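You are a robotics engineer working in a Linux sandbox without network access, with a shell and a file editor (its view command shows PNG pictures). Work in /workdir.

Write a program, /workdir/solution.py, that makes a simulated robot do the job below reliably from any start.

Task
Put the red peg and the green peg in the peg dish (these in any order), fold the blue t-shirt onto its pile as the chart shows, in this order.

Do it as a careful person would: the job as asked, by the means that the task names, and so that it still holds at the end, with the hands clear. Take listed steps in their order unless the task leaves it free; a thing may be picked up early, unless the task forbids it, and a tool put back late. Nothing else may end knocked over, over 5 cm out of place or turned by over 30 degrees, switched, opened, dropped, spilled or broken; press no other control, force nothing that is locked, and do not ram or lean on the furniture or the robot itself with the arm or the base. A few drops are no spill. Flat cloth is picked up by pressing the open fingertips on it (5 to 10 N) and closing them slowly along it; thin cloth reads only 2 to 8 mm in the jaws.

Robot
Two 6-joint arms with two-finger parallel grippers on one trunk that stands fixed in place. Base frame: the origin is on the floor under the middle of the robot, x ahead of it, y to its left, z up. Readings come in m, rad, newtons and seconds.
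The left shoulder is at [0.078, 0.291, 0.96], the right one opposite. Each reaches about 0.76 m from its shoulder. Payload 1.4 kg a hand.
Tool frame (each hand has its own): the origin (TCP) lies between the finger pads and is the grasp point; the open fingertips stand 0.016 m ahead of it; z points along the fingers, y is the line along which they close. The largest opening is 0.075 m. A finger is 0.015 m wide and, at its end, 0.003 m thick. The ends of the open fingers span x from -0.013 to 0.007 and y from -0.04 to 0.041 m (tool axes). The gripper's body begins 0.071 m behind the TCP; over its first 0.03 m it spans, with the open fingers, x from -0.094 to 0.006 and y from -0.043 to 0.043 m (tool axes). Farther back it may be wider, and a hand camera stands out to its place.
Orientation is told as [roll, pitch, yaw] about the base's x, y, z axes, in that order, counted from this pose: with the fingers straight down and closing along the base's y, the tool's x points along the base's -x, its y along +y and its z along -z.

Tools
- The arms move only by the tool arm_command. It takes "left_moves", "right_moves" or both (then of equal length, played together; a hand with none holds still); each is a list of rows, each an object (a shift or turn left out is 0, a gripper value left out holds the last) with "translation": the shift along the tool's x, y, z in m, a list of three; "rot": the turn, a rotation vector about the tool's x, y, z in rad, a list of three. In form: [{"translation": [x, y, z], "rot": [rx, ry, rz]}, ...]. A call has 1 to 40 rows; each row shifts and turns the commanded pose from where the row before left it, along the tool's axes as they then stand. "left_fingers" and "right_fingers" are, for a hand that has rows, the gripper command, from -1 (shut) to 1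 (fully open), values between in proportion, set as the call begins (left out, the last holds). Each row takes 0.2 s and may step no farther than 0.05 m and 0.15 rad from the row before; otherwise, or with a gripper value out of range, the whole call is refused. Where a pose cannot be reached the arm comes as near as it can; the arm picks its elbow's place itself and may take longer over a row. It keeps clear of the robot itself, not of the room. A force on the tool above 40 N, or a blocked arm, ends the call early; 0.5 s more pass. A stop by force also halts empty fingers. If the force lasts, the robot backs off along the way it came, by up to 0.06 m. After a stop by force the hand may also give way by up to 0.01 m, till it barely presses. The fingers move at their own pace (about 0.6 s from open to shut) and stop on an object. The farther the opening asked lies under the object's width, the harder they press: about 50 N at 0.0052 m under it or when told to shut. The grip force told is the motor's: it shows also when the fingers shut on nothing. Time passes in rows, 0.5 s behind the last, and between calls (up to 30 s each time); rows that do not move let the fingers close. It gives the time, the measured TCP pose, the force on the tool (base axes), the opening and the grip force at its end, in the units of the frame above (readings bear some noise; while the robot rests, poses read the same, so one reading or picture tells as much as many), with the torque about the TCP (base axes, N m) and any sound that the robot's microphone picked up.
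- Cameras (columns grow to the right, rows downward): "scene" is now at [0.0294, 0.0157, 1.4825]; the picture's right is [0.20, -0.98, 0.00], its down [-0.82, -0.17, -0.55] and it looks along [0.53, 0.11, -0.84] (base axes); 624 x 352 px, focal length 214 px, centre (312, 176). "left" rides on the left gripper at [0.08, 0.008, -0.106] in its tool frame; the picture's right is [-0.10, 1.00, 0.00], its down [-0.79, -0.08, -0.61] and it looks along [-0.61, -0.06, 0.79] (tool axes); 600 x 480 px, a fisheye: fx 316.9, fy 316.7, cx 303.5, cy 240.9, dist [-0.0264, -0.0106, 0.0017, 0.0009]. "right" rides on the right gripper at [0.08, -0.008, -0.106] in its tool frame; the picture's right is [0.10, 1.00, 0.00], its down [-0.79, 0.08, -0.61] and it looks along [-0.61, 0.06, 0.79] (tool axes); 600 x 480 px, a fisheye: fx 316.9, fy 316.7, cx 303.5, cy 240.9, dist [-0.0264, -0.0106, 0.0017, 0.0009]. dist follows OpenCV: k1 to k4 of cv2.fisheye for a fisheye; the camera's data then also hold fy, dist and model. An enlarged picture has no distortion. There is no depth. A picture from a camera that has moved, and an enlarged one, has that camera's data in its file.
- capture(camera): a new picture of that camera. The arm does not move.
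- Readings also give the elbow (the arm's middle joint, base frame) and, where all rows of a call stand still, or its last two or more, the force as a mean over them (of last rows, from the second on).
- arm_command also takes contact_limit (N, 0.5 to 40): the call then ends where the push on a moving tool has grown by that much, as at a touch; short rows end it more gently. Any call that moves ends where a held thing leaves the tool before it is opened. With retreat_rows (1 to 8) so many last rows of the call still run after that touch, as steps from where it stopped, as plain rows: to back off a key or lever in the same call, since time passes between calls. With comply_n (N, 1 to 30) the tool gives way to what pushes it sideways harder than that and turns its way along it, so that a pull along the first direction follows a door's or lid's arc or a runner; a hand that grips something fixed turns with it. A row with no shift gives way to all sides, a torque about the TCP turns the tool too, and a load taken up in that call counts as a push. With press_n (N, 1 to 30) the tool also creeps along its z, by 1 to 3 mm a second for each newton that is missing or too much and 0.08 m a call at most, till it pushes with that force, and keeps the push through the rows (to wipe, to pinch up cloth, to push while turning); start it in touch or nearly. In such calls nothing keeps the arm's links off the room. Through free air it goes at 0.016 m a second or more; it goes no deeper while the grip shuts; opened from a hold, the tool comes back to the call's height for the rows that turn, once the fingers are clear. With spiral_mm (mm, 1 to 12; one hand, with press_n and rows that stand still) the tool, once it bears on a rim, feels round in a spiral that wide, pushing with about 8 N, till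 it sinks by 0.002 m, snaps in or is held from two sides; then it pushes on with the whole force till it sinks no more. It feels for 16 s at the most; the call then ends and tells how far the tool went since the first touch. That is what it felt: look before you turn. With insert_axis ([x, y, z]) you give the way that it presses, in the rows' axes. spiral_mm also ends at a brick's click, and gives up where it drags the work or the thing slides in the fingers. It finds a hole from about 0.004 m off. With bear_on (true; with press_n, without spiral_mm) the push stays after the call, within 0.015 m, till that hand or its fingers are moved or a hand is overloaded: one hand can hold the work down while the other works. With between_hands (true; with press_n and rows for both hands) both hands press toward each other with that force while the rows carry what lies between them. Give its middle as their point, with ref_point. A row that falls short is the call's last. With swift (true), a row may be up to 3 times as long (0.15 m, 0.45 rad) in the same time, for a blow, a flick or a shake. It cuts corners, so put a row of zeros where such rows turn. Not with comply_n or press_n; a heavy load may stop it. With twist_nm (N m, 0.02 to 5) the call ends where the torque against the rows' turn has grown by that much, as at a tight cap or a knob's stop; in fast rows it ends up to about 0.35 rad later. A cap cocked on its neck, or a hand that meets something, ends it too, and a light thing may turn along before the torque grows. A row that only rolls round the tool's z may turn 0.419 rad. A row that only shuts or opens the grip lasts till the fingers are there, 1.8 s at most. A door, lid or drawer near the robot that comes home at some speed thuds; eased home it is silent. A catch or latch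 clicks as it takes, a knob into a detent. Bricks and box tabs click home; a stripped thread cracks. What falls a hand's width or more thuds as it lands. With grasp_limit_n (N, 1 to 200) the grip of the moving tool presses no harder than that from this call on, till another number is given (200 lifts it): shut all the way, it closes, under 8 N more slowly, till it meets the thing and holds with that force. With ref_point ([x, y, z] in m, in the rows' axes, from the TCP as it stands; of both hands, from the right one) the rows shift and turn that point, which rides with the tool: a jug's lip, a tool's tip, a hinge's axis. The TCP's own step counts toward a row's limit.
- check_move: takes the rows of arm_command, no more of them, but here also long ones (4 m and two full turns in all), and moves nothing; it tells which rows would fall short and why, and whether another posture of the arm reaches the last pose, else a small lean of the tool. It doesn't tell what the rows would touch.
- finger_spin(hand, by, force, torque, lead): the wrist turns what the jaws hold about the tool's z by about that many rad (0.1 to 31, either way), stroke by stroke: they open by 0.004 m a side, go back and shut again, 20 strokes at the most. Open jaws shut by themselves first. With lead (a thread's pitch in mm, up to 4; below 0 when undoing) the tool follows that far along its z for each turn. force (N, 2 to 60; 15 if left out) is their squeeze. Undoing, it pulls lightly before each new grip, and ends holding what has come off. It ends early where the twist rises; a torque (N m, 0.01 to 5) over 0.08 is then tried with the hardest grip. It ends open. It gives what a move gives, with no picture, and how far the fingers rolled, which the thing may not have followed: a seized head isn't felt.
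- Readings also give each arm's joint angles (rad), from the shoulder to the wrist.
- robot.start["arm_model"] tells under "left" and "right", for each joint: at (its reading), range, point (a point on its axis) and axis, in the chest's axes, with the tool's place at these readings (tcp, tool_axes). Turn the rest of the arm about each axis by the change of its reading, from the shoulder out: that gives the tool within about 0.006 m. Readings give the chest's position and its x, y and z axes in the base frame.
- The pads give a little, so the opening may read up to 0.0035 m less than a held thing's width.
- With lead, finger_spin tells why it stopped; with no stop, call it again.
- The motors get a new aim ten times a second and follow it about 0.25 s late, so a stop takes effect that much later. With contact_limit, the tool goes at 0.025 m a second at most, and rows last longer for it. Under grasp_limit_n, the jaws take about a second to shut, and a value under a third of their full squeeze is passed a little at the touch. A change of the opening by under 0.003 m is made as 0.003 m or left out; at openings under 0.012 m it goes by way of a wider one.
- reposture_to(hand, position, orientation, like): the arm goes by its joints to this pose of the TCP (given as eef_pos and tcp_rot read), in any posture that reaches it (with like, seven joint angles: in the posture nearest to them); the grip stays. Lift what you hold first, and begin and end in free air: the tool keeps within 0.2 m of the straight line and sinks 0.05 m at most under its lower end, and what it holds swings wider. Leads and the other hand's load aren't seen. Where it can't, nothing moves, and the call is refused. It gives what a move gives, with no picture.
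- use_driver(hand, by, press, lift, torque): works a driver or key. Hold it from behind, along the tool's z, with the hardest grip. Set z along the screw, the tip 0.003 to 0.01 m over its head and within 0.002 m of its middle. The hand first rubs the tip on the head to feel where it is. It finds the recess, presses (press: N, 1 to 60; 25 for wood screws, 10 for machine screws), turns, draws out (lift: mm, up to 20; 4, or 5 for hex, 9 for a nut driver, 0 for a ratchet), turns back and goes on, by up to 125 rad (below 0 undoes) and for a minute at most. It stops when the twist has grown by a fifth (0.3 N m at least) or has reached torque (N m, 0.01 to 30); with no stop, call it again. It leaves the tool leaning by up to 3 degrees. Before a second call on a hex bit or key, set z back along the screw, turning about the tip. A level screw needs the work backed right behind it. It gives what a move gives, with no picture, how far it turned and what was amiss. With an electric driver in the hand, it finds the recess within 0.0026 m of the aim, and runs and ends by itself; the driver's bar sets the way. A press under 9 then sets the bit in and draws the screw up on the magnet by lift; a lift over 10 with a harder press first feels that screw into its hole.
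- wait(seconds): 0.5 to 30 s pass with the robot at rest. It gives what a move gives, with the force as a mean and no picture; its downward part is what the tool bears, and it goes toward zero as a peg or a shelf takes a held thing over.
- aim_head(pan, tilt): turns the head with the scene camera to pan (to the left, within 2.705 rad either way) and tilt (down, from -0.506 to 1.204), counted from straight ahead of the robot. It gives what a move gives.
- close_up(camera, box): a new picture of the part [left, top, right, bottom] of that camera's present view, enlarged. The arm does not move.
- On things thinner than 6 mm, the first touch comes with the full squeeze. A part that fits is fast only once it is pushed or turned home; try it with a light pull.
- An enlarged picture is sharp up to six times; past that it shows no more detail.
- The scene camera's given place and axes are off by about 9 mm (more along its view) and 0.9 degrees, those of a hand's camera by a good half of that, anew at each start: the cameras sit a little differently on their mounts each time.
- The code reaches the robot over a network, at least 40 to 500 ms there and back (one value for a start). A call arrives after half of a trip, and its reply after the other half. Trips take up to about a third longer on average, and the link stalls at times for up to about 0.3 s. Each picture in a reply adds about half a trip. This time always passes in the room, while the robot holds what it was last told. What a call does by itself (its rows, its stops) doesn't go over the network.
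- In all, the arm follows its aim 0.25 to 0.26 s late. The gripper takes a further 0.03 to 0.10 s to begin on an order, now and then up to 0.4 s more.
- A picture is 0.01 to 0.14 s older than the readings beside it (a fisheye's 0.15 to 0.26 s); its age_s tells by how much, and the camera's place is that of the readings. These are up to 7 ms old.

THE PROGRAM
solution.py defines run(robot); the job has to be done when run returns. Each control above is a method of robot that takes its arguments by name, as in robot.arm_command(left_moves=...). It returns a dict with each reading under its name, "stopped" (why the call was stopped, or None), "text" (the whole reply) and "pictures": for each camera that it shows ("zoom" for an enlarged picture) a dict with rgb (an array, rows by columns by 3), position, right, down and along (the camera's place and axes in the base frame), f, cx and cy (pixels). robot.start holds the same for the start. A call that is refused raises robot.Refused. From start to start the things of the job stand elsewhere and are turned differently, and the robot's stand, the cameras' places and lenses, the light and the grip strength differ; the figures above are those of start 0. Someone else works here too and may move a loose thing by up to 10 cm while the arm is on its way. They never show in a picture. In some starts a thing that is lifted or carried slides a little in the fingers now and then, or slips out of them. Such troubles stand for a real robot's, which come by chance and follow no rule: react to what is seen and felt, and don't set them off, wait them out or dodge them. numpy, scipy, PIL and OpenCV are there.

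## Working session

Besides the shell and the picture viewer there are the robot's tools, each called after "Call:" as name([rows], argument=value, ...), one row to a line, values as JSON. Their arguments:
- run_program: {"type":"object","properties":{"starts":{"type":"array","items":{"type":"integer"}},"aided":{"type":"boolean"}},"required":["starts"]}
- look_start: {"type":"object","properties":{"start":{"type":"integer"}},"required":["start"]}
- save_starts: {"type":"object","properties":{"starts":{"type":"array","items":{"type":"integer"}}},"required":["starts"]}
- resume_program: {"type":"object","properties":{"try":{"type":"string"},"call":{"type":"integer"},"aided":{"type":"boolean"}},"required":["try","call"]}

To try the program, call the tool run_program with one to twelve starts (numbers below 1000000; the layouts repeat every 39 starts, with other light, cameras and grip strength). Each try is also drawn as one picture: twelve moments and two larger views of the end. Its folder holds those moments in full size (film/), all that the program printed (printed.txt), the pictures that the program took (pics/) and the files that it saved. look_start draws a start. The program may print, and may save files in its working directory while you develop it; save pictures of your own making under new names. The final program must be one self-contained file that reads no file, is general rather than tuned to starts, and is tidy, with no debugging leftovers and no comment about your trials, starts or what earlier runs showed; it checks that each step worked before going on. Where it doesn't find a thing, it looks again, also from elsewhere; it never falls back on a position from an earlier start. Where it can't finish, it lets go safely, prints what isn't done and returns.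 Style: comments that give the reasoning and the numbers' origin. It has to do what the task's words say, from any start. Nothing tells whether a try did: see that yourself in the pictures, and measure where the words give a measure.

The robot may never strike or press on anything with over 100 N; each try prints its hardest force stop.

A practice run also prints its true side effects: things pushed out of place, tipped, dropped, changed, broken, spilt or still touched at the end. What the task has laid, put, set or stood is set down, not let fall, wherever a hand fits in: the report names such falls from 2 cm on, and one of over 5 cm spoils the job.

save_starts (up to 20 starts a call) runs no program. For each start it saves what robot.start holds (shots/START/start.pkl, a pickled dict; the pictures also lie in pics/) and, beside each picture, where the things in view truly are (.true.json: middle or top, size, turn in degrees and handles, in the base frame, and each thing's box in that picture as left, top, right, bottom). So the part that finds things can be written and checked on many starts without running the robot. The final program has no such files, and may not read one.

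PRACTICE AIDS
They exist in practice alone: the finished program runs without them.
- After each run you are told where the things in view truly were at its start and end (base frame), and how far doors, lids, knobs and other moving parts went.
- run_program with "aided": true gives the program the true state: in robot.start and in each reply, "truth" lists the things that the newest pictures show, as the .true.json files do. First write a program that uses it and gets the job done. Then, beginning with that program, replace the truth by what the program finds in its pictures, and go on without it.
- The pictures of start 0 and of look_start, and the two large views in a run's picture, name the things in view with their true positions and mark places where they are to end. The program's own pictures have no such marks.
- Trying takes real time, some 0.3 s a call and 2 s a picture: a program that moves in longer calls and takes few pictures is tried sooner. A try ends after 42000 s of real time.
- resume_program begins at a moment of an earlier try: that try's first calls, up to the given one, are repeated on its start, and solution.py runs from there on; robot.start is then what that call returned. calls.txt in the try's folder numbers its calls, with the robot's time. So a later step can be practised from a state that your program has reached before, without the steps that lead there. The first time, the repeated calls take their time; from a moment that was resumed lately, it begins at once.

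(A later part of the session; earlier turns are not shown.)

```bash
cd /workdir && cat p/i_fold.py p/e_arms.py
```

```text
# ---------------------------------------------------------------- folding the shirt
INSET = 0.017           # pinches lie this far inside an edge, so that both fingertips are on the cloth


def fold_over(body, ways, thickness):
    """Carry what the hands hold over an arc, by {hand: vector}, and let it go on cloth of some thickness.

    The fingers trail, which helps the held edge to turn over.
    """
    arc = np.array([[0.04, 0, 0.5], [0.16, 0, 0.9], [0.4, 0, 1], [0.7, 0.3, 0.95], [0.92, 0.7, 0.5], [1, 1, 0]])
    stops = {hand: at_height(body.tip(hand)[:2] + arc[:, :1] * way,
                             TABLE + 0.005 + arc[:, 1:] @ [thickness, np.clip(0.35 * length(way), 0.04, 0.13)])
             for hand, way in ways.items()}
    carry(body, stops, 0.2, np.outer(np.linspace(0.05, 0.3, len(arc)), unit(ways[LEFT])), swing=False)
    look(body, 'folded'); peek(body, BOTH)  #dev
    let_go(body, BOTH)
    body.park()


def fold_far_side(body, lie):
    """Fold the far side in by its hem corner and its sleeve, as far out on that as the hand reaches."""
    sleeve_hand = 1 - lie.hem_hand
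    corner = chord(lie.cloth, lie.at(0.12, 0.2), lie.up)[0] + 0.022 * lie.up
    corner = chord(lie.cloth, corner, lie.out)[1] - INSET * lie.out
    spots = [lie.at(out, up) for out, up in np.linspace([0.245, 0.305], [0.18, 0.335], 8)]
    spots = [within(lie.cloth, spot, 0.02 * (k == 0)) for k, spot in enumerate(spots)]
    sleeve = next((spot for spot in spots if length(spot + body.offset(sleeve_hand) - WAIST[sleeve_hand, :2]) < PINCH_REACH), spots[-1])
    points = pinch(body, lie.cloth, {lie.hem_hand: (corner, bearing(lie.out), 0.4), sleeve_hand: (sleeve, bearing(lie.up), 1.0)})
    # The bend at the fold and that under the fingers take up some of the flap.
    bends = {lie.hem_hand: 0.028, sleeve_hand: 0.015}
    fold_over(body, {hand: (bends[hand] - 2 * ((point - lie.fold) @ lie.inward - FOLDED_WIDTH)) * lie.inward
                     for hand, point in points.items()}, 0.012)


def lower_corners(cloth, up):
    """Picks at the two corners of the end opposite to up, the one nearer to the robot first,
    each with the side on which it lies; then the way up, the width and the length."""
    middle, up, wide, long = box_of(cloth, up)
    aside = across(up) * np.sign(across(up) @ middle)
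    sides = chord(cloth, middle - (long / 2 - 0.035) * up, aside) + np.outer([INSET, -INSET], aside)
    corners = [chord(cloth, side, up)[0] + INSET * up for side in sides]
    note('box', middle, np.degrees(bearing(up)), 'size', wide, long, 'fill', area(cloth) / wide / long, 'widths', np.array([length(np.diff(chord(cloth, middle + a * long * up, aside), axis=0))[0] for a in (-0.42, -0.2, 0, 0.2, 0.38)]))  #dev
    return corners, np.sign(across(up) @ aside) * np.array([-1, 1]), middle, up, wide, long


def fold_hem_up(body, stage, lie):
    """Fold the hem of the strip up to the shoulders; the hand that has to reach across takes the near corner."""
    cloth = stage.shirt(0.008)
    corners, sides, middle, up, wide, long = lower_corners(cloth, lie.up)
    if abs(wide - FOLDED_WIDTH) > 0.025 or abs(long - SHIRT_LENGTH) > 0.04:
        raise Slip('the sides are not folded in neatly')
    hands = (1 - lie.hem_hand, lie.hem_hand)
    points = pinch(body, cloth, {hand: (corner, bearing(up) - 0.6 * side, 0.4) for hand, corner, side in zip(hands, corners, sides)},
                   TABLE + 0.006)
    # The next pinch draws some of the upper half round the fold, so that is made 0.01 m too near the neck.
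    fold = long / 2 - (FOLDED_LENGTH - 0.01)
    fold_over(body, {hand: (2 * (fold - (points[hand] - middle) @ up) - 0.03) * up + 0.004 * side * across(up)
                     for hand, side in zip(hands, sides)}, 0.022)
    return up


def fetch_pile(stage, package):
    """Draw the pile to where both hands reach all its corners, as near to its own place as can be."""
    pile, free = stage.pile, stage.free(package, stage.dish.map)

    def cost(middle, angle):
        total = (0.1 * pile.from_home(middle, angle) + beyond(middle[..., 0] - pile.home[0][0] - 0.02)
                 + 2 * beyond(0.005 - sample(free, placed(pile.border[::4], middle, angle))).max(-1))
        for hand in BOTH:
            far, near = np.moveaxis(placed(np.array([[0.125, 0.075], [-0.095, 0.075]]) * [1, SIDE[hand]], middle, angle), -2, 0)
            total += (beyond(length(far - WAIST[hand, :2]) - 0.7) + beyond(length(near - WAIST[hand, :2]) - PINCH_REACH + 0.01)
                      + beyond(0.3 - near[..., 0]))
        return total

    pile.drag(cost)


def put_on_pile(body, stage, up):
    """Hang the folded shirt up by its fold and lay it on the pile from the collar on, which turns it over."""
    pile = stage.pile
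    fetch_pile(stage, stage.shirt(0.012))
    cloth = stage.shirt(0.012)
    corners, sides, middle, up, wide, long = lower_corners(cloth, up)
    if abs(wide - FOLDED_WIDTH) > 0.03 or abs(long - FOLDED_LENGTH) > 0.04:
        raise Slip('the hem is not folded up neatly')
    collar = heading(pile.angle)
    # The corner on the left of the way up ends on the right of the way to the collar.
    hands = [RIGHT if side > 0 else LEFT for side in sides]
    spots = {hand: pile.middle - (FOLDED_LENGTH / 2 - 0.016) * collar + SIDE[hand] * (wide / 2 - INSET) * across(collar) for hand in BOTH}
    hover(body, pile.map, {hand: (spots[hand], pile.angle, 0.7) for hand in BOTH}, PILE_TOP - 0.012, 0.05)
    shifts = [offsets[-1] for offsets in body.offsets]
    turn = wrap(pile.angle + np.pi - bearing(up))
    spin = [SIDE[hand] * (turn - wrap(bearing(spots[hand] - WAIST[hand, :2]) - bearing(corners[hands.index(hand)] - WAIST[hand, :2])))
            for hand in BOTH]
    points = pinch(body, cloth, {hand: (corner, bearing(up) - 0.25 * side, 0.55) for hand, corner, side in zip(hands, corners, sides)},
                   TABLE + 0.012, spin)
    note('fold reads', body.opening(LEFT), body.opening(RIGHT))  #dev
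    hung = long - INSET + 0.008
    ends = {hand: pile.middle + shifts[hand] - (FOLDED_LENGTH / 2 - 0.016) * collar
            + (0.004 * SIDE[hand] - (points[hand] - middle) @ across(up)) * across(collar) for hand in BOTH}
    carry(body, {hand: [at_height(points[hand] + body.offsets[hand][-1] + 0.03 * up, TABLE + 0.1),
                        at_height(points[hand] + body.offsets[hand][-1] + 0.14 * up, PILE_TOP + hung + 0.02),
                        at_height(ends[hand] + (hung + 0.015) * collar, PILE_TOP + hung + 0.03)] for hand in BOTH}, 0.2)
    look(body, 'package hung'); peek(body, BOTH)  #dev
    stops = np.array([[hung + 0.01, hung + 0.005, 0], [hung - 0.015, hung - 0.025, 0], [0.055, 0.5 * hung - 0.015, 0.1],
                      [0.012, 0.03, 0.35], [0.0, 0.014, 0.4]])
    carry(body, {hand: at_height(ends[hand] + stops[:, :1] * collar, PILE_TOP + stops[:, 1]) for hand in BOTH},
          0.15, -stops[:, 2:] * collar)
    look(body, 'package laid'); peek(body, BOTH)  #dev
    let_go(body, BOTH, -0.012 * collar)
    pile.top = PILE_TOP + 0.025
    body.room.put('pile', pile.map, pile.top)
    body.park()
    body.scene(pile.middle + 0.17 * heading(np.arange(8) * np.pi / 4)); tell(body, 'ON PILE'); note('pile was', pile.middle, np.degrees(pile.angle))  #dev


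def fold_shirt(body, stage):
    for _ in range(3):
        stage.clear()
        lie = spread_out(body, stage)
        try:
            fold_far_side(body, lie)
            return put_on_pile(body, stage, fold_hem_up(body, stage, lie))
        except Slip as slip:
            note('SLIP', slip)  #dev
            put_down(body, stage)
    raise Trouble('the shirt is not folded')


# ---------------------------------------------------------------- the robot
# Each joint trails its command by LAG_BIAS +- LAG_FRICTION (rad), by the way it last turned.
LAG_BIAS = np.array([0.0, 0.003, -0.005, 0.004, -0.001, 0.0])
LAG_FRICTION = np.array([0.004, 0.012, 0.011, 0.008, 0.006, 0.006])
PARK = np.array([inverse(hand, np.array([0.162, 0.473 * SIDE[hand], 1.024]),
                         tool_axes(1.05 * SIDE[hand], 0.2)) for hand in BOTH])


class Body:
    """Arms and cameras: plays joint paths as rows, and takes pictures."""

    def __init__(self, robot):
        self.robot, self.reading, self.room = robot, robot.start, Room()
        self.aim = self.joints()              # what the arms were last told
        self.mounts = ([], [])                # measured errors of the hand cameras' places
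        self.offsets = ([np.zeros(2)], [np.zeros(2)])   # where a hand found things, less where the head did
        self.pinched = [DOWN, DOWN]           # tool axes in which the held cloth lies untwisted
        for hand in BOTH:
            self._correct_mount(hand, View(robot.start['pictures'][HANDS[hand]]))

    def pose(self, hand):
        axes = Rotation.from_euler('xyz', self.reading[HANDS[hand] + '_tcp_rot']).as_matrix() @ DOWN
        return self.reading[HANDS[hand] + '_eef_pos'] + TIP * axes[:, 2], axes

    def joints(self):
        return np.array([inverse(hand, *self.pose(hand)) for hand in BOTH])

    def tip(self, hand):
        return self.pose(hand)[0]

    def offset(self, hand):
        """Where this hand finds things, less where the head sees them."""
        return np.median(self.offsets[hand][-5:], 0)

    def opening(self, hand):
        return self.reading[HANDS[hand] + '_gripper_width']

    def force(self, hand):
        return np.array(self.reading[HANDS[hand] + '_contact_force'])

    def _send(self, path, hands, opening, **options):
        call = {}
        for hand in hands:
            tip, axes, _ = forward(hand, np.vstack([self.aim[hand], path[:, hand]]))
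            back = np.swapaxes(axes[:-1], 1, 2)
            shifts = (back @ np.diff(tip - TIP * axes[..., 2], axis=0)[..., None])[..., 0]
            turns = Rotation.from_matrix(back @ axes[1:]).as_rotvec()
            call[HANDS[hand] + '_moves'] = [{'translation': shift, 'rot': turn} for shift, turn
                                            in zip(shifts.tolist(), turns.tolist())]
            if opening is not None:
                call[HANDS[hand] + '_fingers'] = float(2 * opening / FULL_OPENING - 1)
        self.reading = self.robot.arm_command(**call, **options)
        # After a stop the robot counts on from where the arms are.
        done = not self.reading['stopped']
        self.aim[hands] = (path[-1] if done else self.joints())[hands]
        for hand in [hand for hand in hands if f'{HANDS[hand]} hand out of reach' in self.reading['text']]:
            self._settle(hand)
            done = False
        return done

    def _settle(self, hand):
        """Make the present pose the commanded one, which is unknown after rows that fell short."""
        self.aim[hand], name = self.joints()[hand], HANDS[hand]
        with contextlib.suppress(self.robot.Refused):
            self.reading = self.robot.reposture_to(hand=name, position=self.reading[name + '_eef_pos'],
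                                                   orientation=self.reading[name + '_tcp_rot'])

    def play(self, path, hands, speed=0.24, opening=None, **options):
        """Follow a joint path from where the arms are, at one speed or one for each of its legs.

        False if a stop ended it.
        """
        hands, path = list(hands), np.array(path)
        path[1:] += LAG_BIAS + LAG_FRICTION * np.tanh(np.diff(path, axis=0) / 0.008)
        path[0] = self.aim
        knots = np.arange(len(path))
        fine = np.linspace(0, knots[-1], 8 * knots[-1] + 1)

        def along(where):
            return np.apply_along_axis(lambda q: np.interp(where, knots, q), 0, path)

        tip, axes, _ = forward(np.array(hands), along(fine)[:, hands])
        # A row lasts 0.2 s, and may shift 0.05 m and turn 0.15 rad, or three times that if swift.
        swift = np.max(speed) > 0.245
        shift = length(np.diff(tip - TIP * axes[..., 2], axis=0))
        shift /= 0.2 * np.repeat(speed * np.ones(knots[-1]), 8)[:, None]
        turn = length(np.diff(axes, axis=0).reshape(len(fine) - 1, -1, 9)) / np.sqrt(2)
        rows = np.r_[0, np.cumsum(np.maximum(shift, turn / (0.3 if swift else 0.14)).max(1) + 1e-6)]
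        path = along(np.interp(np.linspace(0, rows[-1], int(rows[-1]) + 2)[1:], rows, fine))
        if swift:
            options['swift'] = True
        return all(self._send(path[k:k + 40], hands, opening, **options)
                   for k in range(0, len(path), 40))

    def fingers(self, hands, opening, **options):
        """Open or shut the jaws. Rows that creep by a hair take less time than one that stands still."""
        self._send(self.aim + 0.0004 * np.array([1, -1, 0])[:, None, None], list(hands), opening, **options)

    def lead(self, tracks, twist=0.1, turns=None, **options):
        """Lead the tips through {hand: points}; twist tells how firmly they keep their axes."""
        path, fault = plan_carry(self.room, self.joints(), tracks, turns, twist)
        note('lead fault', fault)  #dev
        return self.play(path, tracks, **options)

    def press(self, targets, force, opening=None):
        """Bring the tips down to {hand: point} and push on what is there with about that force.

        The soft arm is commanded past the point; where the surface proves to be lower than
        reckoned, the force falls short and the push is renewed from where the hand has got to.
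        """
        tracks = {hand: point + np.outer([0.025, 0.012, 0], UP) for hand, point in targets.items()}
        path, fault = plan_carry(self.room, self.joints(), tracks, twist=0.1)
        note('press fault', fault)  #dev
        hands, speed = list(targets), [0.2, 0.1, 0.04, 0.05]        # a faster touch is a knock
        for _ in range(3):
            pushed = [pressing(hand, path[-1, hand], force) for hand in BOTH]
            self.play([*path, pushed], hands, speed, opening)
            hands = [hand for hand in hands if not 0.75 * force < self.force(hand)[2] < force + 6]
            if not hands:
                break
            path, speed = self.joints()[None], 0.05

    def transit(self, goals, speed=0.45, **options):
        """Go to joint goals {hand: q} through free air."""
        path, fault = plan_transit(self.room, self.joints(), goals)
        note('transit fault', fault)  #dev
        if fault > 2 * MARGIN:
            raise Trouble('no free way for the arms')
        return self.play(path, goals, speed, **options)

    def park(self, hands=BOTH, **options):
        """Take the hands out of the scene camera's view."""
        away = {hand: PARK[hand] for hand in hands if np.abs(self.aim[hand] - PARK[hand]).max() > 0.1}
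        if away:
            self.transit(away, **options)

    def scene(self, region=None):
        """A picture from the head, enlarged to some points on the table if they are given."""
        if region is None:
            self.wide = View(self.robot.capture(camera='scene')['pictures']['scene'])
            return self.wide
        pixels, size = self.wide.pixels(at_height(region, TABLE)), self.wide.rgb.shape[1::-1]
        box = np.clip([pixels.min(0), pixels.max(0)], 0, size).astype(int)
        return View(self.robot.close_up(camera='scene', box=box.ravel().tolist())['pictures']['zoom'])

    def hand_view(self, hand):
        """A picture from a hand, in which places compare well with that hand's readings."""
        picture = self.robot.capture(camera=HANDS[hand])['pictures'][HANDS[hand]]
        return self._correct_mount(hand, View(picture))

    def _correct_mount(self, hand, view):
        """Shift the camera so that it sees the two fingertips where they are."""
        tip, axes = self.pose(hand)
        dark = (view.light < np.log(75)) & ~view.blue
        labels = cv2.connectedComponents(cv2.medianBlur(dark.astype(np.uint8), 5))[1]
        column, row = view.pixels(tip - 0.096 * axes[:, 2]).astype(int)
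        gripper = dark & (labels == np.bincount(labels[row - 30:row, column - 40:column + 40].ravel(),
                                                dark[row - 30:row, column - 40:column + 40].ravel()).argmax())
        view.hidden = cv2.dilate((gripper | (view.light < np.log(16))).astype(np.uint8), np.ones((9, 9))) > 0
        half = self.opening(hand) / 2 + 0.0015
        tips = tip + np.array([[0.005, -half, 0], [0.005, half, 0]]) @ axes.T
        expected, seen = view.pixels(tips), []
        for column, row in expected.astype(int):
            rows, columns = np.nonzero(gripper[row - 45:row + 40, column - 35:column + 35])
            if len(rows) and 0 < rows.min() and np.count_nonzero(rows < rows.min() + 8) < 90:
                seen.append([column - 35 + columns[rows < rows.min() + 3].mean(), row - 45 + rows.min()])
        if half > 0.018 and len(seen) == 2 and length(np.diff(seen - expected, axis=0)[0]) < 16:
            rays = view.rays(seen)
            off_ray = np.eye(3) - rays[:, :, None] * rays[:, None, :]
            self.mounts[hand].append(axes.T @ np.linalg.solve(
                off_ray.sum(0) + 0.02 * np.eye(3), np.einsum('kij,kj', off_ray, tips - view.position)))
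            note('mount', hand, self.mounts[hand][-1] * 1000)  #dev
        if self.mounts[hand]:
            view.position += axes @ np.median(self.mounts[hand], 0)
        return view


def shifted(hand, q, by):
    """The joints for the pose of q moved by a vector."""
    tip, axes, _ = forward(hand, q)
    return inverse(hand, tip + by, axes)
```

```bash
cd /workdir && cat p/a_head.py p/b_kin.py p/c_plan.py p/d_see.py
```

```text
"""Put two pegs in their dish, then fold a crumpled t-shirt onto its pile."""
import contextlib
import itertools

import cv2
import numpy as np
from scipy import ndimage
from scipy.spatial.transform import Rotation

TABLE = 0.74                       # height of the table top, m
UP = np.array([0.0, 0.0, 1.0])
HANDS = ('left', 'right')
LEFT, RIGHT = 0, 1


class Trouble(Exception):
    """A step that could not be done."""


def length(v):
    return np.sqrt(np.einsum('...i,...i', v, v))


def unit(v):
    return v / (length(v)[..., None] + 1e-12)


def heading(angle):
    return np.stack([np.cos(angle), np.sin(angle)], -1)


def bearing(v):
    return np.arctan2(v[..., 1], v[..., 0])


def across(v):
    """The level vector v turned a quarter to the left."""
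    return np.stack([-v[..., 1], v[..., 0]], -1)


def wrap(angle, period=2 * np.pi):
    return (angle + period / 2) % period - period / 2


def at_height(xy, z):
    xy = np.asarray(xy)[..., :2]
    return np.concatenate([xy, np.broadcast_to(z, xy.shape[:-1])[..., None]], -1)


# ---------------------------------------------------------------- kinematics
# The lengths and ranges are those of robot.start["arm_model"], in closed form: a waist,
# three parallel pitch joints, a sideways lean and a roll whose axis misses the fingers.
# All places of a hand in this program are those of its tip, the middle between the fingertips.
SIDE = np.array([1.0, -1.0])
WAIST = np.array([[0.06, 0.3, 0.96], [0.06, -0.3, 0.96]])
SHOULDER, UPPER_ARM, FOREARM, WRIST, ELBOW_ZERO = 0.02, 0.264, 0.2523, 0.0739, 0.2401
TIP = 0.016                                                    # fingertips ahead of the TCP
WRIST_TO_TIP = np.array([0.044, 0.0, 0.1664 + TIP])
# The ranges less 0.06 rad for corrections; the elbow also stays 0.3 rad short of straight.
JOINT_MIN = np.array([-2.52, -1.47, ELBOW_ZERO + 0.3, -1.47, 0.1, -2.0])
JOINT_MAX = np.array([2.95, 2.0, 2.99, 1.47, 3.04, 2.0])
STIFFNESS = np.array([80.0, 80.0, 80.0, 10.0, 10.0, 10.0])    # N m/rad, torque over lag
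DOWN = np.diag([-1.0, 1.0, -1.0])                              # tool axes at roll = pitch = yaw = 0
FULL_OPENING = 0.075
# Balls (x, y, z, radius in tool axes) that cover fingers, body, wrist and hand camera.
TOOL_BALLS = np.array(
    [[0, 0, 0, 0.014], [-0.008, 0, -0.025, 0.025], [-0.025, 0, -0.05, 0.035]]
    + [[x, y, -0.085, 0.022] for x in (-0.078, -0.044, -0.01) for y in (-0.028, 0.028)]
    + [[-0.044, 0, -0.125, 0.034], [-0.044, 0, -0.166, 0.038],
       [0.08, 0, -0.106, 0.018], [0.035, 0, -0.12, 0.018]]) - [0, 0, TIP, 0]
FOREARM_BALLS = np.linspace(0, 1, 5)[:, None]
RADII = np.r_[TOOL_BALLS[:, 3], np.full(len(FOREARM_BALLS), 0.04)]


def forward(hand, q):
    """Tip, tool axes and ball centres for joint angles; hand may be an array of hands."""
    side = SIDE[hand][..., None]
    waist, shoulder, elbow, pitch, lean, roll = np.moveaxis(q, -1, 0)[..., None]
    out = at_height(heading(-(side * waist)[..., 0]), 0.0)

    def link(angle):
        return np.sin(angle) * out + np.cos(angle) * UP

    pitch, lean, roll = shoulder + elbow + pitch, side * (lean - np.pi / 2), -side * roll
    first = WAIST[hand] + SHOULDER * out + UPPER_ARM * link(shoulder)
    forearm = FOREARM * link(shoulder + elbow - ELBOW_ZERO)
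    ahead, aside, back = link(pitch), at_height(across(out), 0.0), link(pitch + np.pi / 2)
    z = np.cos(lean) * ahead + np.sin(lean) * aside
    y = np.cos(lean) * aside - np.sin(lean) * ahead
    axes = np.stack([np.cos(roll) * back + np.sin(roll) * y,
                     np.cos(roll) * y - np.sin(roll) * back, z], -1)
    tip = first + forearm + WRIST * ahead + axes @ WRIST_TO_TIP
    balls = np.concatenate([tip[..., None, :] + TOOL_BALLS[:, :3] @ np.swapaxes(axes, -1, -2),
                            first[..., None, :] + FOREARM_BALLS * forearm[..., None, :]], -2)
    return tip, axes, balls


def inverse(hand, tip, axes):
    """Joint angles for tool poses; a pose beyond reach gives a straight elbow."""
    side, wrist = SIDE[hand], tip - axes @ WRIST_TO_TIP - WAIST[hand]
    azimuth, x, z = bearing(wrist), axes[..., 0], axes[..., 2]
    out = at_height(heading(azimuth), 0.0)
    pitch = wrap(np.arctan2(np.sum(z * out, -1), z[..., 2]) - 2.0) + 2.0
    lean = np.arcsin(np.clip(np.sum(z * np.cross(UP, out), -1), -1, 1))
    back = np.cos(pitch)[..., None] * out - np.sin(pitch)[..., None] * UP
    roll = np.arctan2(np.sum(x * np.cross(z, back), -1), np.sum(x * back, -1))
    far = length(wrist[..., :2]) - SHOULDER - WRIST * np.sin(pitch)
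    high = wrist[..., 2] - WRIST * np.cos(pitch)
    bend = np.arccos(np.clip((far ** 2 + high ** 2 - UPPER_ARM ** 2 - FOREARM ** 2)
                             / (2 * UPPER_ARM * FOREARM), -1, 1))
    shoulder = np.arctan2(far, high) - np.arctan2(FOREARM * np.sin(bend),
                                                  UPPER_ARM + FOREARM * np.cos(bend))
    elbow = bend + ELBOW_ZERO
    return np.stack([-side * azimuth, shoulder, elbow, pitch - shoulder - elbow,
                     np.pi / 2 + side * lean, -side * roll], -1)


def tool_axes(yaw, tilt):
    """Fingers down, closing across the direction yaw, their tips tilted toward it."""
    yaw, tilt = np.broadcast_arrays(yaw, tilt)
    toward = at_height(heading(yaw), 0.0)
    y = np.cross(UP, toward)
    z = np.sin(tilt)[..., None] * toward - np.cos(tilt)[..., None] * UP
    return np.stack([np.cross(y, z), y, z], -1)


def turned(axes, angle):
    return Rotation.from_rotvec(angle * UP).as_matrix() @ axes


def leaned(axes, lean):
    """Tool axes turned so that the wrist moves toward a level vector, by its length in rad."""
    return Rotation.from_rotvec(at_height(across(lean), 0.0)).as_matrix() @ axes


def pressing(hand, q, force):
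    """The joint command that makes the soft arm at q push straight down with that force."""
    probes = forward(hand, q + 1e-4 * np.vstack([np.zeros(6), np.eye(6)]))[0][:, 2]
    return q - force * (probes[1:] - probes[0]) / 1e-4 / STIFFNESS


# ---------------------------------------------------------------- maps and motion planning
CELL = 0.002                                     # side of a map cell, m
MAP_ORIGIN, MAP_SHAPE = np.array([-0.1, -0.9]), (550, 900)     # rows along x, columns along y
MAP_POINTS = MAP_ORIGIN + CELL * np.stack(np.indices(MAP_SHAPE), -1)
# The trunk's shoulder plate, with the 0.017 m that the robot itself keeps from it.
PLATE = np.array([[-0.3, -0.427, 0.853], [0.174, 0.427, 0.912]])
MARGIN = 0.012                                   # covers the arms' lag and reading errors
# The robot keeps its arms apart as if the balls were this much larger, the wrist's most of all.
WIDE_RADII = RADII + np.r_[np.full(10, 0.008), 0.035, 0.008, 0.008, np.full(len(FOREARM_BALLS), 0.02)]
BOTH = np.array([LEFT, RIGHT])


def sample(field, xy):
    cells = np.moveaxis((np.asarray(xy)[..., :2] - MAP_ORIGIN) / CELL, -1, 0)
    flat = ndimage.map_coordinates(field, cells.reshape(2, -1), float, order=1, mode='nearest')
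    return flat.reshape(cells.shape[1:])


def distance_to(mask):
    """Distance of each map cell from a region, below zero inside it."""
    outside, inside = (cv2.distanceTransform(m.astype(np.uint8), cv2.DIST_L2, 5)
                       for m in (mask == 0, mask != 0))
    return np.clip((outside - inside) * CELL, -1, 1)


def box_distance(excess):
    return length(np.maximum(excess, 0)) + np.minimum(excess.max(-1), 0)


class Room:
    """What the arms keep clear of: table, trunk, and named blocks that stand on the table."""

    def __init__(self):
        self.blocks = {}

    def put(self, name, mask, top):
        self.blocks[name] = (distance_to(mask), top)

    def clearance(self, balls):
        """Free space round each ball; the two finger balls may touch the table."""
        free = box_distance(np.abs(balls - PLATE.mean(0)) - np.ptp(PLATE, axis=0) / 2)
        free[..., 2:] = np.minimum(free[..., 2:], balls[..., 2:, 2] - TABLE)
        for field, top in self.blocks.values():
            excess = np.stack([sample(field, balls), balls[..., 2] - top], -1)
            free = np.minimum(free, box_distance(excess))
        return free - RADII


def arm_gaps(a, b):
    """Free space between each ball of one arm and each of the other."""
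    square = (np.sum(a * a, -1)[..., :, None] + np.sum(b * b, -1)[..., None, :]
              - 2 * a @ np.swapaxes(b, -1, -2))
    return np.sqrt(np.maximum(square, 0)) - WIDE_RADII[:, None] - WIDE_RADII


def refine(room, path, fixed, points, axes, pull, twist):
    """Bend a joint path (steps, hands, joints) toward wanted tips and axes (Gauss-Newton).

    pull and twist weigh the points and axes; what is marked fixed stays. The weights put
    joint ranges and clearance first, then the points, the axes and smoothness. Returns the
    path and its worst fault in metres: a point missed, or a ball far inside the margin.
    """
    steps = len(path)
    loose = np.repeat(~fixed.ravel(), 6)
    change = np.diff(np.eye(steps), axis=0)
    smooth = np.kron(0.03 ** 2 * change.T @ change, np.diag([1, 1, 1, 0.4, 0.4, 0.3] * 2))
    probes = 1e-4 * np.vstack([np.zeros(12), np.eye(12)]).reshape(13, 1, 2, 6)

    def errors(q):
        tip, now, balls = forward(BOTH, q)
        gaps = arm_gaps(balls[..., 0, :, :], balls[..., 1, :, :])
        free = np.minimum(room.clearance(balls), np.stack([gaps.min(-1), gaps.min(-2)], -2))
        turn = (now - axes) * twist[..., None, None]
        return np.concatenate([pull[..., None] * (tip - points), 2 * np.minimum(free - MARGIN, 0),
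                               turn[..., 1], turn[..., 2],
                               2 * (q - np.clip(q, JOINT_MIN, JOINT_MAX))], -1)

    def cost(q):
        return np.sum(errors(q) ** 2) + q.ravel() @ smooth @ q.ravel()

    worst, damping = cost(path), 1e-3
    for _ in range(30):
        error = errors(path + probes).reshape(13, steps, -1)
        slope = np.moveaxis(error[1:] - error[0], 0, 1) / 1e-4
        normal = smooth.copy()
        for k, block in enumerate(slope @ np.swapaxes(slope, 1, 2)):
            normal[12 * k:12 * k + 12, 12 * k:12 * k + 12] += block
        descent = -(slope @ error[0][..., None]).ravel() - smooth @ path.ravel()
        normal, before = normal[np.ix_(loose, loose)], worst
        for _ in range(7):
            trial = path.copy()
            trial.reshape(-1)[loose] += np.linalg.solve(normal + damping * np.eye(len(normal)),
                                                        descent[loose])
            if (value := cost(trial)) < worst:
                path, worst, damping = trial, value, damping / 4
                break
            damping = damping * 6 + 1e-5
        if before - worst < 0.003 * before:
            break
    path = np.where(fixed[..., None], path, np.clip(path, JOINT_MIN - 0.02, JOINT_MAX + 0.02))
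    error = errors(path)
    fault = np.maximum(length(error[..., :3]) * (pull >= 1),
                       -error[..., 3:3 + len(RADII)].min(-1) / 2)
    return path, np.max(fault * ~fixed)


def plan_transit(room, start, goals, height=TABLE + 0.115):
    """A path to joint goals {hand: q} that climbs steeply and crosses above the heap."""
    end = np.array([goals.get(hand, start[hand]) for hand in BOTH])
    share = 0.5 - 0.5 * np.cos(np.linspace(0, np.pi, 14))
    path = start + share[:, None, None] * (end - start)
    points, axes, _ = forward(BOTH, path)
    ramps = [points[k, :, 2] + 3 * length((points - points[k])[..., :2]) for k in (0, -1)]
    points[..., 2] = np.maximum(points[..., 2], np.minimum(height, np.minimum(*ramps)))
    fixed = np.tile([hand not in goals for hand in BOTH], (len(path), 1))
    fixed[[0, -1]] = True
    weights = np.ones(fixed.shape)
    return refine(room, path, fixed, points, axes, 0.2 * weights, 0.01 * weights)


def plan_carry(room, start, tracks, turns=None, twist=0.012):
    """A path on which tips follow {hand: points} and keep their axes, or take on {hand: axes}."""
    steps = 1 + len(next(iter(tracks.values())))
    path = np.tile(start, (steps, 1, 1))
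    points, axes, _ = forward(BOTH, path)
    fixed = np.ones((steps, 2), bool)
    for hand, track in tracks.items():
        points[1:, hand], fixed[1:, hand] = track, False
    for hand, end in (turns or {}).items():
        if end.ndim == 2:
            turn = Rotation.from_matrix(end @ axes[0, hand].T).as_rotvec()
            end = Rotation.from_rotvec(np.linspace(0 * turn, turn, steps)[1:]).as_matrix() @ axes[0, hand]
        axes[1:, hand] = end
    weights = np.ones(fixed.shape)
    return refine(room, path, fixed, points, axes, weights, twist * weights)


def grips(room, hand, point, closing, slack, max_tilt, spin=0.0, lean=0.0):
    """Poses with both fingertips level at a point, best first: their costs and joints.

    closing is the wanted direction of the jaws' travel, and slack how far it may be off;
    spin is how far the last joint will have to turn afterwards, and lean lowers the
    finger that is on the side toward which closing points.
    """
    off, flip, tilt = (a.ravel() for a in np.meshgrid(
        np.linspace(-1, 1, 15), (-0.5 * np.pi, 0.5 * np.pi), np.linspace(-1, 1, 13) * max_tilt))
    axes = tool_axes(closing + off * slack + flip, tilt)
    axes = Rotation.from_rotvec(lean * at_height(across(heading(closing)), 0.0)).as_matrix() @ axes
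    tip = point + 0.007 * np.abs(np.sin(tilt))[:, None] * UP
    q = inverse(hand, np.stack([tip, tip + 0.04 * UP]), axes)
    spare = np.minimum(q - JOINT_MIN, JOINT_MAX - q).min((0, 2))
    free = room.clearance(forward(hand, q[0])[2]).min(-1)
    roll = np.maximum(np.abs(q[0, :, 5]), np.abs(q[0, :, 5] + spin))
    cost = (0.5 * off ** 2 + 4 * tilt ** 2 + 0.05 * roll ** 2 + 3 * np.maximum(roll - JOINT_MAX[5], 0)
            + 2 * np.maximum(0.15 - spare, 0) + 30 * np.maximum(2 * MARGIN - free, 0))
    order = [k for k in np.argsort(cost) if spare[k] > 0 and free[k] > MARGIN / 2]
    return cost[order], q[0, order]


def best_pair(left, right):
    """The cheapest two grips, one of each hand, that keep the arms apart: cost and joints."""
    if not (len(left[0]) and len(right[0])):
        return np.inf, None
    (cost_l, q_l), (cost_r, q_r) = ([a[::len(a) // 50 + 1] for a in g] for g in (left, right))
    gap = arm_gaps(forward(LEFT, q_l)[2][:, None], forward(RIGHT, q_r)[2]).min((-1, -2))
    cost = np.where(gap > 0, cost_l[:, None] + cost_r + 20 * np.maximum(0.03 - gap, 0), np.inf)
    i, j = np.unravel_index(np.argmin(cost), cost.shape)
    return cost[i, j], {LEFT: q_l[i], RIGHT: q_r[j]}


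# ---------------------------------------------------------------- seeing
class View:
    """One picture: its geometry, and the colour classes of its pixels."""

    def __init__(self, picture):
        self.rgb = np.asarray(picture['rgb'])
        self.position = np.array(picture['position'], float)
        self.axes = np.array([picture[k] for k in ('right', 'down', 'along')], float)
        self.focal = np.array([picture['f'], picture.get('fy', picture['f'])])
        self.centre = np.array([picture['cx'], picture['cy']])
        self.fisheye = picture['dist'] if picture.get('model') == 'fisheye' else None
        # Logarithms of colour ratios do not change with shade; the 6 calms dark pixels.
        red, green, blue = np.moveaxis(
            np.log(cv2.GaussianBlur(self.rgb.astype(np.float32), (0, 0), 0.7) + 6), -1, 0)
        r, b = red - green, blue - green
        self.warmth, self.light = r - b, np.maximum(np.maximum(red, green), blue)
        self.vivid = np.abs(r)
        # Wood reads r = 0 to 0.2 and b = -0.1 to -0.4; each limit is about half way to a thing.
        lit = self.light > np.log(30)
        self.red = lit & (r + 0.5 * b > 0.25) & (r > 0.35)
        self.green = lit & (r < -0.12) & (b < -0.2) & (r + b < -0.5)
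        self.yellow = lit & (b < -0.9) & (np.abs(r - 0.1) < 0.3)
        self.blue = lit & (b - r > 0.42) & (b > 0.08)
        # The printed sun is paler than the dish, but has blue all round it.
        within_blue = ndimage.binary_fill_holes(ndimage.binary_dilation(self.blue, iterations=2))
        self.sun = within_blue & (b < -0.55) & (np.abs(r - 0.1) < 0.3)

    def _radius(self, angle):
        if self.fisheye is None:
            return np.tan(np.minimum(angle, 1.5))
        return angle * np.polyval(np.r_[self.fisheye[::-1], 1], angle ** 2)

    def pixels(self, points):
        local = (points - self.position) @ self.axes.T
        off_axis = length(local[..., :2]) + 1e-9
        scale = self._radius(np.arctan2(off_axis, local[..., 2])) / off_axis
        return self.centre + self.focal * local[..., :2] * scale[..., None]

    def rays(self, pixels):
        offset = (np.asarray(pixels, float) - self.centre) / self.focal
        table = np.linspace(0, 1.4, 400)
        angle = np.interp(length(offset), self._radius(table), table)
        return at_height(unit(offset) * np.sin(angle)[..., None], np.cos(angle)) @ self.axes

    def cast(self, pixels, z):
        """Where the pixels' rays meet the level z."""
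        rays = self.rays(pixels)
        return (self.position + rays * (z - self.position[2]) / np.minimum(rays[..., 2:], -0.02))[..., :2]

    def on_level(self, z, *images, points=MAP_POINTS):
        """Pixel images laid out as maps, as if all they show lay at the level z."""
        where = np.clip(self.pixels(at_height(points, z)), -9, 9999).astype(np.float32)
        maps = [cv2.remap(image.astype(np.float32), where, None, cv2.INTER_LINEAR) for image in images]
        return [m > 0.5 if image.dtype == bool else m for m, image in zip(maps, images)]


def disc(radius):
    return cv2.getStructuringElement(cv2.MORPH_ELLIPSE, (2 * round(radius / CELL) + 1,) * 2)


def grown(mask, by):
    """A map region grown by some metres, or shrunk if they are below zero."""
    return (cv2.dilate if by > 0 else cv2.erode)(mask.astype(np.uint8), disc(abs(by))) > 0


def area(mask):
    return np.count_nonzero(mask) * CELL ** 2


def parts(mask, least):
    """The connected parts of a map region that cover at least some square metres, largest first."""
    _, labels, facts, _ = cv2.connectedComponentsWithStats(mask.astype(np.uint8))
    sizes = facts[1:, cv2.CC_STAT_AREA] * CELL ** 2
    return [labels == k + 1 for k in np.argsort(-sizes) if sizes[k] >= least]


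def outline(mask):
    """The outer border of a region's largest part, anticlockwise, in metres."""
    borders = cv2.findContours(mask.astype(np.uint8), cv2.RETR_EXTERNAL, cv2.CHAIN_APPROX_NONE)[0]
    return MAP_ORIGIN + CELL * max(borders, key=cv2.contourArea)[:, 0, ::-1]


def polygon(corners):
    cells = np.round(16 * (np.asarray(corners) - MAP_ORIGIN) / CELL).astype(np.int32)
    return cv2.fillPoly(np.zeros(MAP_SHAPE, np.uint8), [cells[:, ::-1]], 1, shift=4) > 0


def hull(mask):
    return polygon(cv2.convexHull(MAP_POINTS[mask].astype(np.float32))[:, 0])


def rectangle(mask):
    """Middle, size (short, long) and direction of the long side of the least box round a region."""
    middle, size, degrees = cv2.minAreaRect(MAP_POINTS[mask].astype(np.float32))
    return np.array(middle), np.sort(size), np.radians(degrees + 90 * (size[0] < size[1]))


def box_of(mask, up):
    """Middle, direction, width and length of a boxy region that lies within 0.35 rad of a direction.

    The outermost 2 % at each side do not count, so that a small tip does not move the box.
    """
    ups = heading(bearing(up) + np.linspace(-0.35, 0.35, 71))
    axes = np.stack([across(ups), ups], 1)
    low, high = np.percentile(axes @ MAP_POINTS[mask].T, [2, 98], axis=-1)
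    best = np.argmin(ndimage.uniform_filter1d(np.prod(high - low, -1), 7))
    return (low + high)[best] / 2 @ axes[best], ups[best], *(high - low)[best] / 0.96


def straight_side(mask, outward):
    """A point on the longest straight piece of a region's border that faces about outward,
    that piece's own normal, and its length."""
    border = outline(mask)
    normals = -across(unit(np.roll(border, -5, 0) - np.roll(border, 5, 0)))
    border = border[(normals @ outward > 0.85) & ((border - MAP_POINTS[mask].mean(0)) @ outward > 0)]
    if len(border) < 10:
        return MAP_POINTS[mask].mean(0), outward, 0.0
    reach = heading(bearing(outward) + np.linspace(-0.3, 0.3, 41)) @ border.T
    on_line = (np.abs(reach[:, ::3, None] - reach[:, None]) < 0.004).reshape(-1, len(border))
    points = border[on_line[np.argmax(on_line.sum(1))]]
    normal = np.linalg.eigh(np.cov(points.T))[1][:, 0]
    normal *= np.sign(normal @ outward)
    return points.mean(0) + CELL / 2 * normal, normal, len(points) * CELL


def along_border(corners, step):
    """Points at even steps on the lines through some corners."""
    way = np.r_[0, np.cumsum(length(np.diff(corners, axis=0)))]
    return np.stack([np.interp(np.arange(0, way[-1], step), way, a) for a in np.transpose(corners)], -1)


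def fit_shape(mask, shape, middle, angle, span, swing):
    """Shift and turn points, from a guessed pose, till they lie on a region's border.

    Returns their root mean square distance from it, and the pose. No point counts for more
    than 0.02 m, so that a part may be hidden or touch something else.
    """
    field = np.minimum(np.abs(distance_to(mask)), 0.02) ** 2
    for span, step, swing, turns in ((span, 0.012, swing, 21), (0.014, 0.002, swing / 8, 11)):
        steps = np.arange(-span, span + 1e-6, step)
        middles = middle + np.stack(np.meshgrid(steps, steps), -1).reshape(-1, 2)
        angles = angle + np.linspace(-swing, swing, turns)
        misfit = np.array([sample(field, middles[:, None] + shape @ [way, across(way)]).mean(1)
                           for way in heading(angles)])
        i, j = np.unravel_index(np.argmin(misfit), misfit.shape)
        middle, angle = middles[j], angles[i]
    return np.sqrt(misfit.min()), middle, angle


def cloth_map(view, z=TABLE):
    """Map of the blue cloth, with its print: all that is less warm than wood between blue."""
    blue, warmth, light = view.on_level(z, view.blue, view.warmth, view.light)
    blue = grown(grown(blue, -0.002), 0.002)
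    closed = grown(grown(blue, 0.016), -0.016)
    ring = grown(closed, 0.03) & ~closed & (light > np.log(90))
    if not ring.any():
        return blue
    pale = (warmth < np.median(warmth[ring]) - 0.2) & (light > np.log(90))
    return ndimage.binary_fill_holes(blue | closed & pale)


def find_front(view, things):
    """Map of how far each cell lies behind the table's front edge.

    The edge is the longest straight step from dim to bright that has all things behind it.
    If none shows, the table reaches under the trunk.
    """
    light = cv2.GaussianBlur(view.on_level(TABLE, view.light)[0], (0, 0), 2)
    seen = ~grown((light < np.log(85)) | things, 0.014) & (length(MAP_POINTS - [0.3, 0]) < 0.65)
    slope = np.stack(np.gradient(light), -1)
    seen &= length(slope) > 0.008
    points, slope, held = MAP_POINTS[seen], unit(slope[seen]), MAP_POINTS[things][::20]
    best = (0.3 * 0.004 / CELL ** 2, heading(0.0), 0.1)      # an edge shows for 0.3 m at least
    for inward in heading(np.radians(np.arange(-70, 70, 0.5))):
        along = slope @ inward
        votes, steps = np.histogram(points @ inward, 200, (-0.2, 0.6),
                                    weights=np.sign(along) * (np.abs(along) > 0.95))
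        votes = np.convolve(votes, [0.25, 0.5, 0.25], 'same') * (steps[1:] < np.min(held @ inward) + 0.02)
        if votes.max() > best[0]:
            best = (votes.max(), inward, steps[np.argmax(votes) + 1])
    return MAP_POINTS @ best[1] - best[2]


def find_chart(view, things, depth):
    """Map of the chart, which stands on the table and is less warm in colour than the wood."""
    warmth, light = (cv2.medianBlur(m, 5) for m in view.on_level(TABLE, view.warmth, view.light))
    ring = grown(things, 0.05) & ~grown(things, 0.025) & (depth > 0.02) & (light > np.log(90))
    pale = ((warmth < np.median(warmth[ring]) - 0.12) & (light > np.median(light[ring]) - 0.3)
            & (np.abs(depth - 0.47) < 0.27) & ~grown(things, 0.01) & (length(MAP_POINTS) < 1.0))
    writing = np.abs(cv2.Laplacian(light, cv2.CV_32F))
    found = parts(grown(grown(pale, 0.008), -0.028), 0.004)
    if not found:
        return np.zeros(MAP_SHAPE, bool)
    return hull(grown(max(found, key=lambda part: writing[part].sum()), 0.022))


def find_cloths(view):
    """Maps of the broad blue things within reach, from left to right."""
    blue = cloth_map(view) & (length(MAP_POINTS - [0.1, 0]) < 0.85)
    cores = parts(grown(blue, -0.024), 0.0005)
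    found = [grown(core, 0.04) & blue for core in cores if length(MAP_POINTS[core].mean(0)) < 0.85]
    return sorted(found, key=lambda part: -MAP_POINTS[part][:, 1].mean())


def find_prints(view, z):
    """The suns of face-up shirts: where each is, and the direction from the waves under it to it."""
    yellow, blue, light = view.on_level(z, view.sun, view.blue, view.light)
    white = ~blue & ~yellow & (light > np.log(110)) & grown(cloth_map(view, z), -0.006)
    prints = []
    for part in parts(grown(yellow, -0.004), 0.0002):
        sun = MAP_POINTS[part].mean(0)
        waves = MAP_POINTS[white & (np.abs(length(MAP_POINTS - sun) - 0.07) < 0.022)]
        if len(waves) > 30:
            prints.append((sun, bearing(sun - waves.mean(0))))
    return prints


def dish_map(view, z):
    """Map of the yellow dish as if it lay at the level z; empty if it does not show."""
    yellow = grown(grown(view.on_level(z, view.yellow)[0], 0.006), -0.006)
    found = parts(yellow & (length(MAP_POINTS) < 1.0), 0.006)
    return hull(found[0]) if found else np.zeros(MAP_SHAPE, bool)


def find_dish(view):
    """Map of the yellow dish at the height of its rim, or None."""
    dish = dish_map(view, TABLE + 0.025)
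    return dish if dish.any() else None
```

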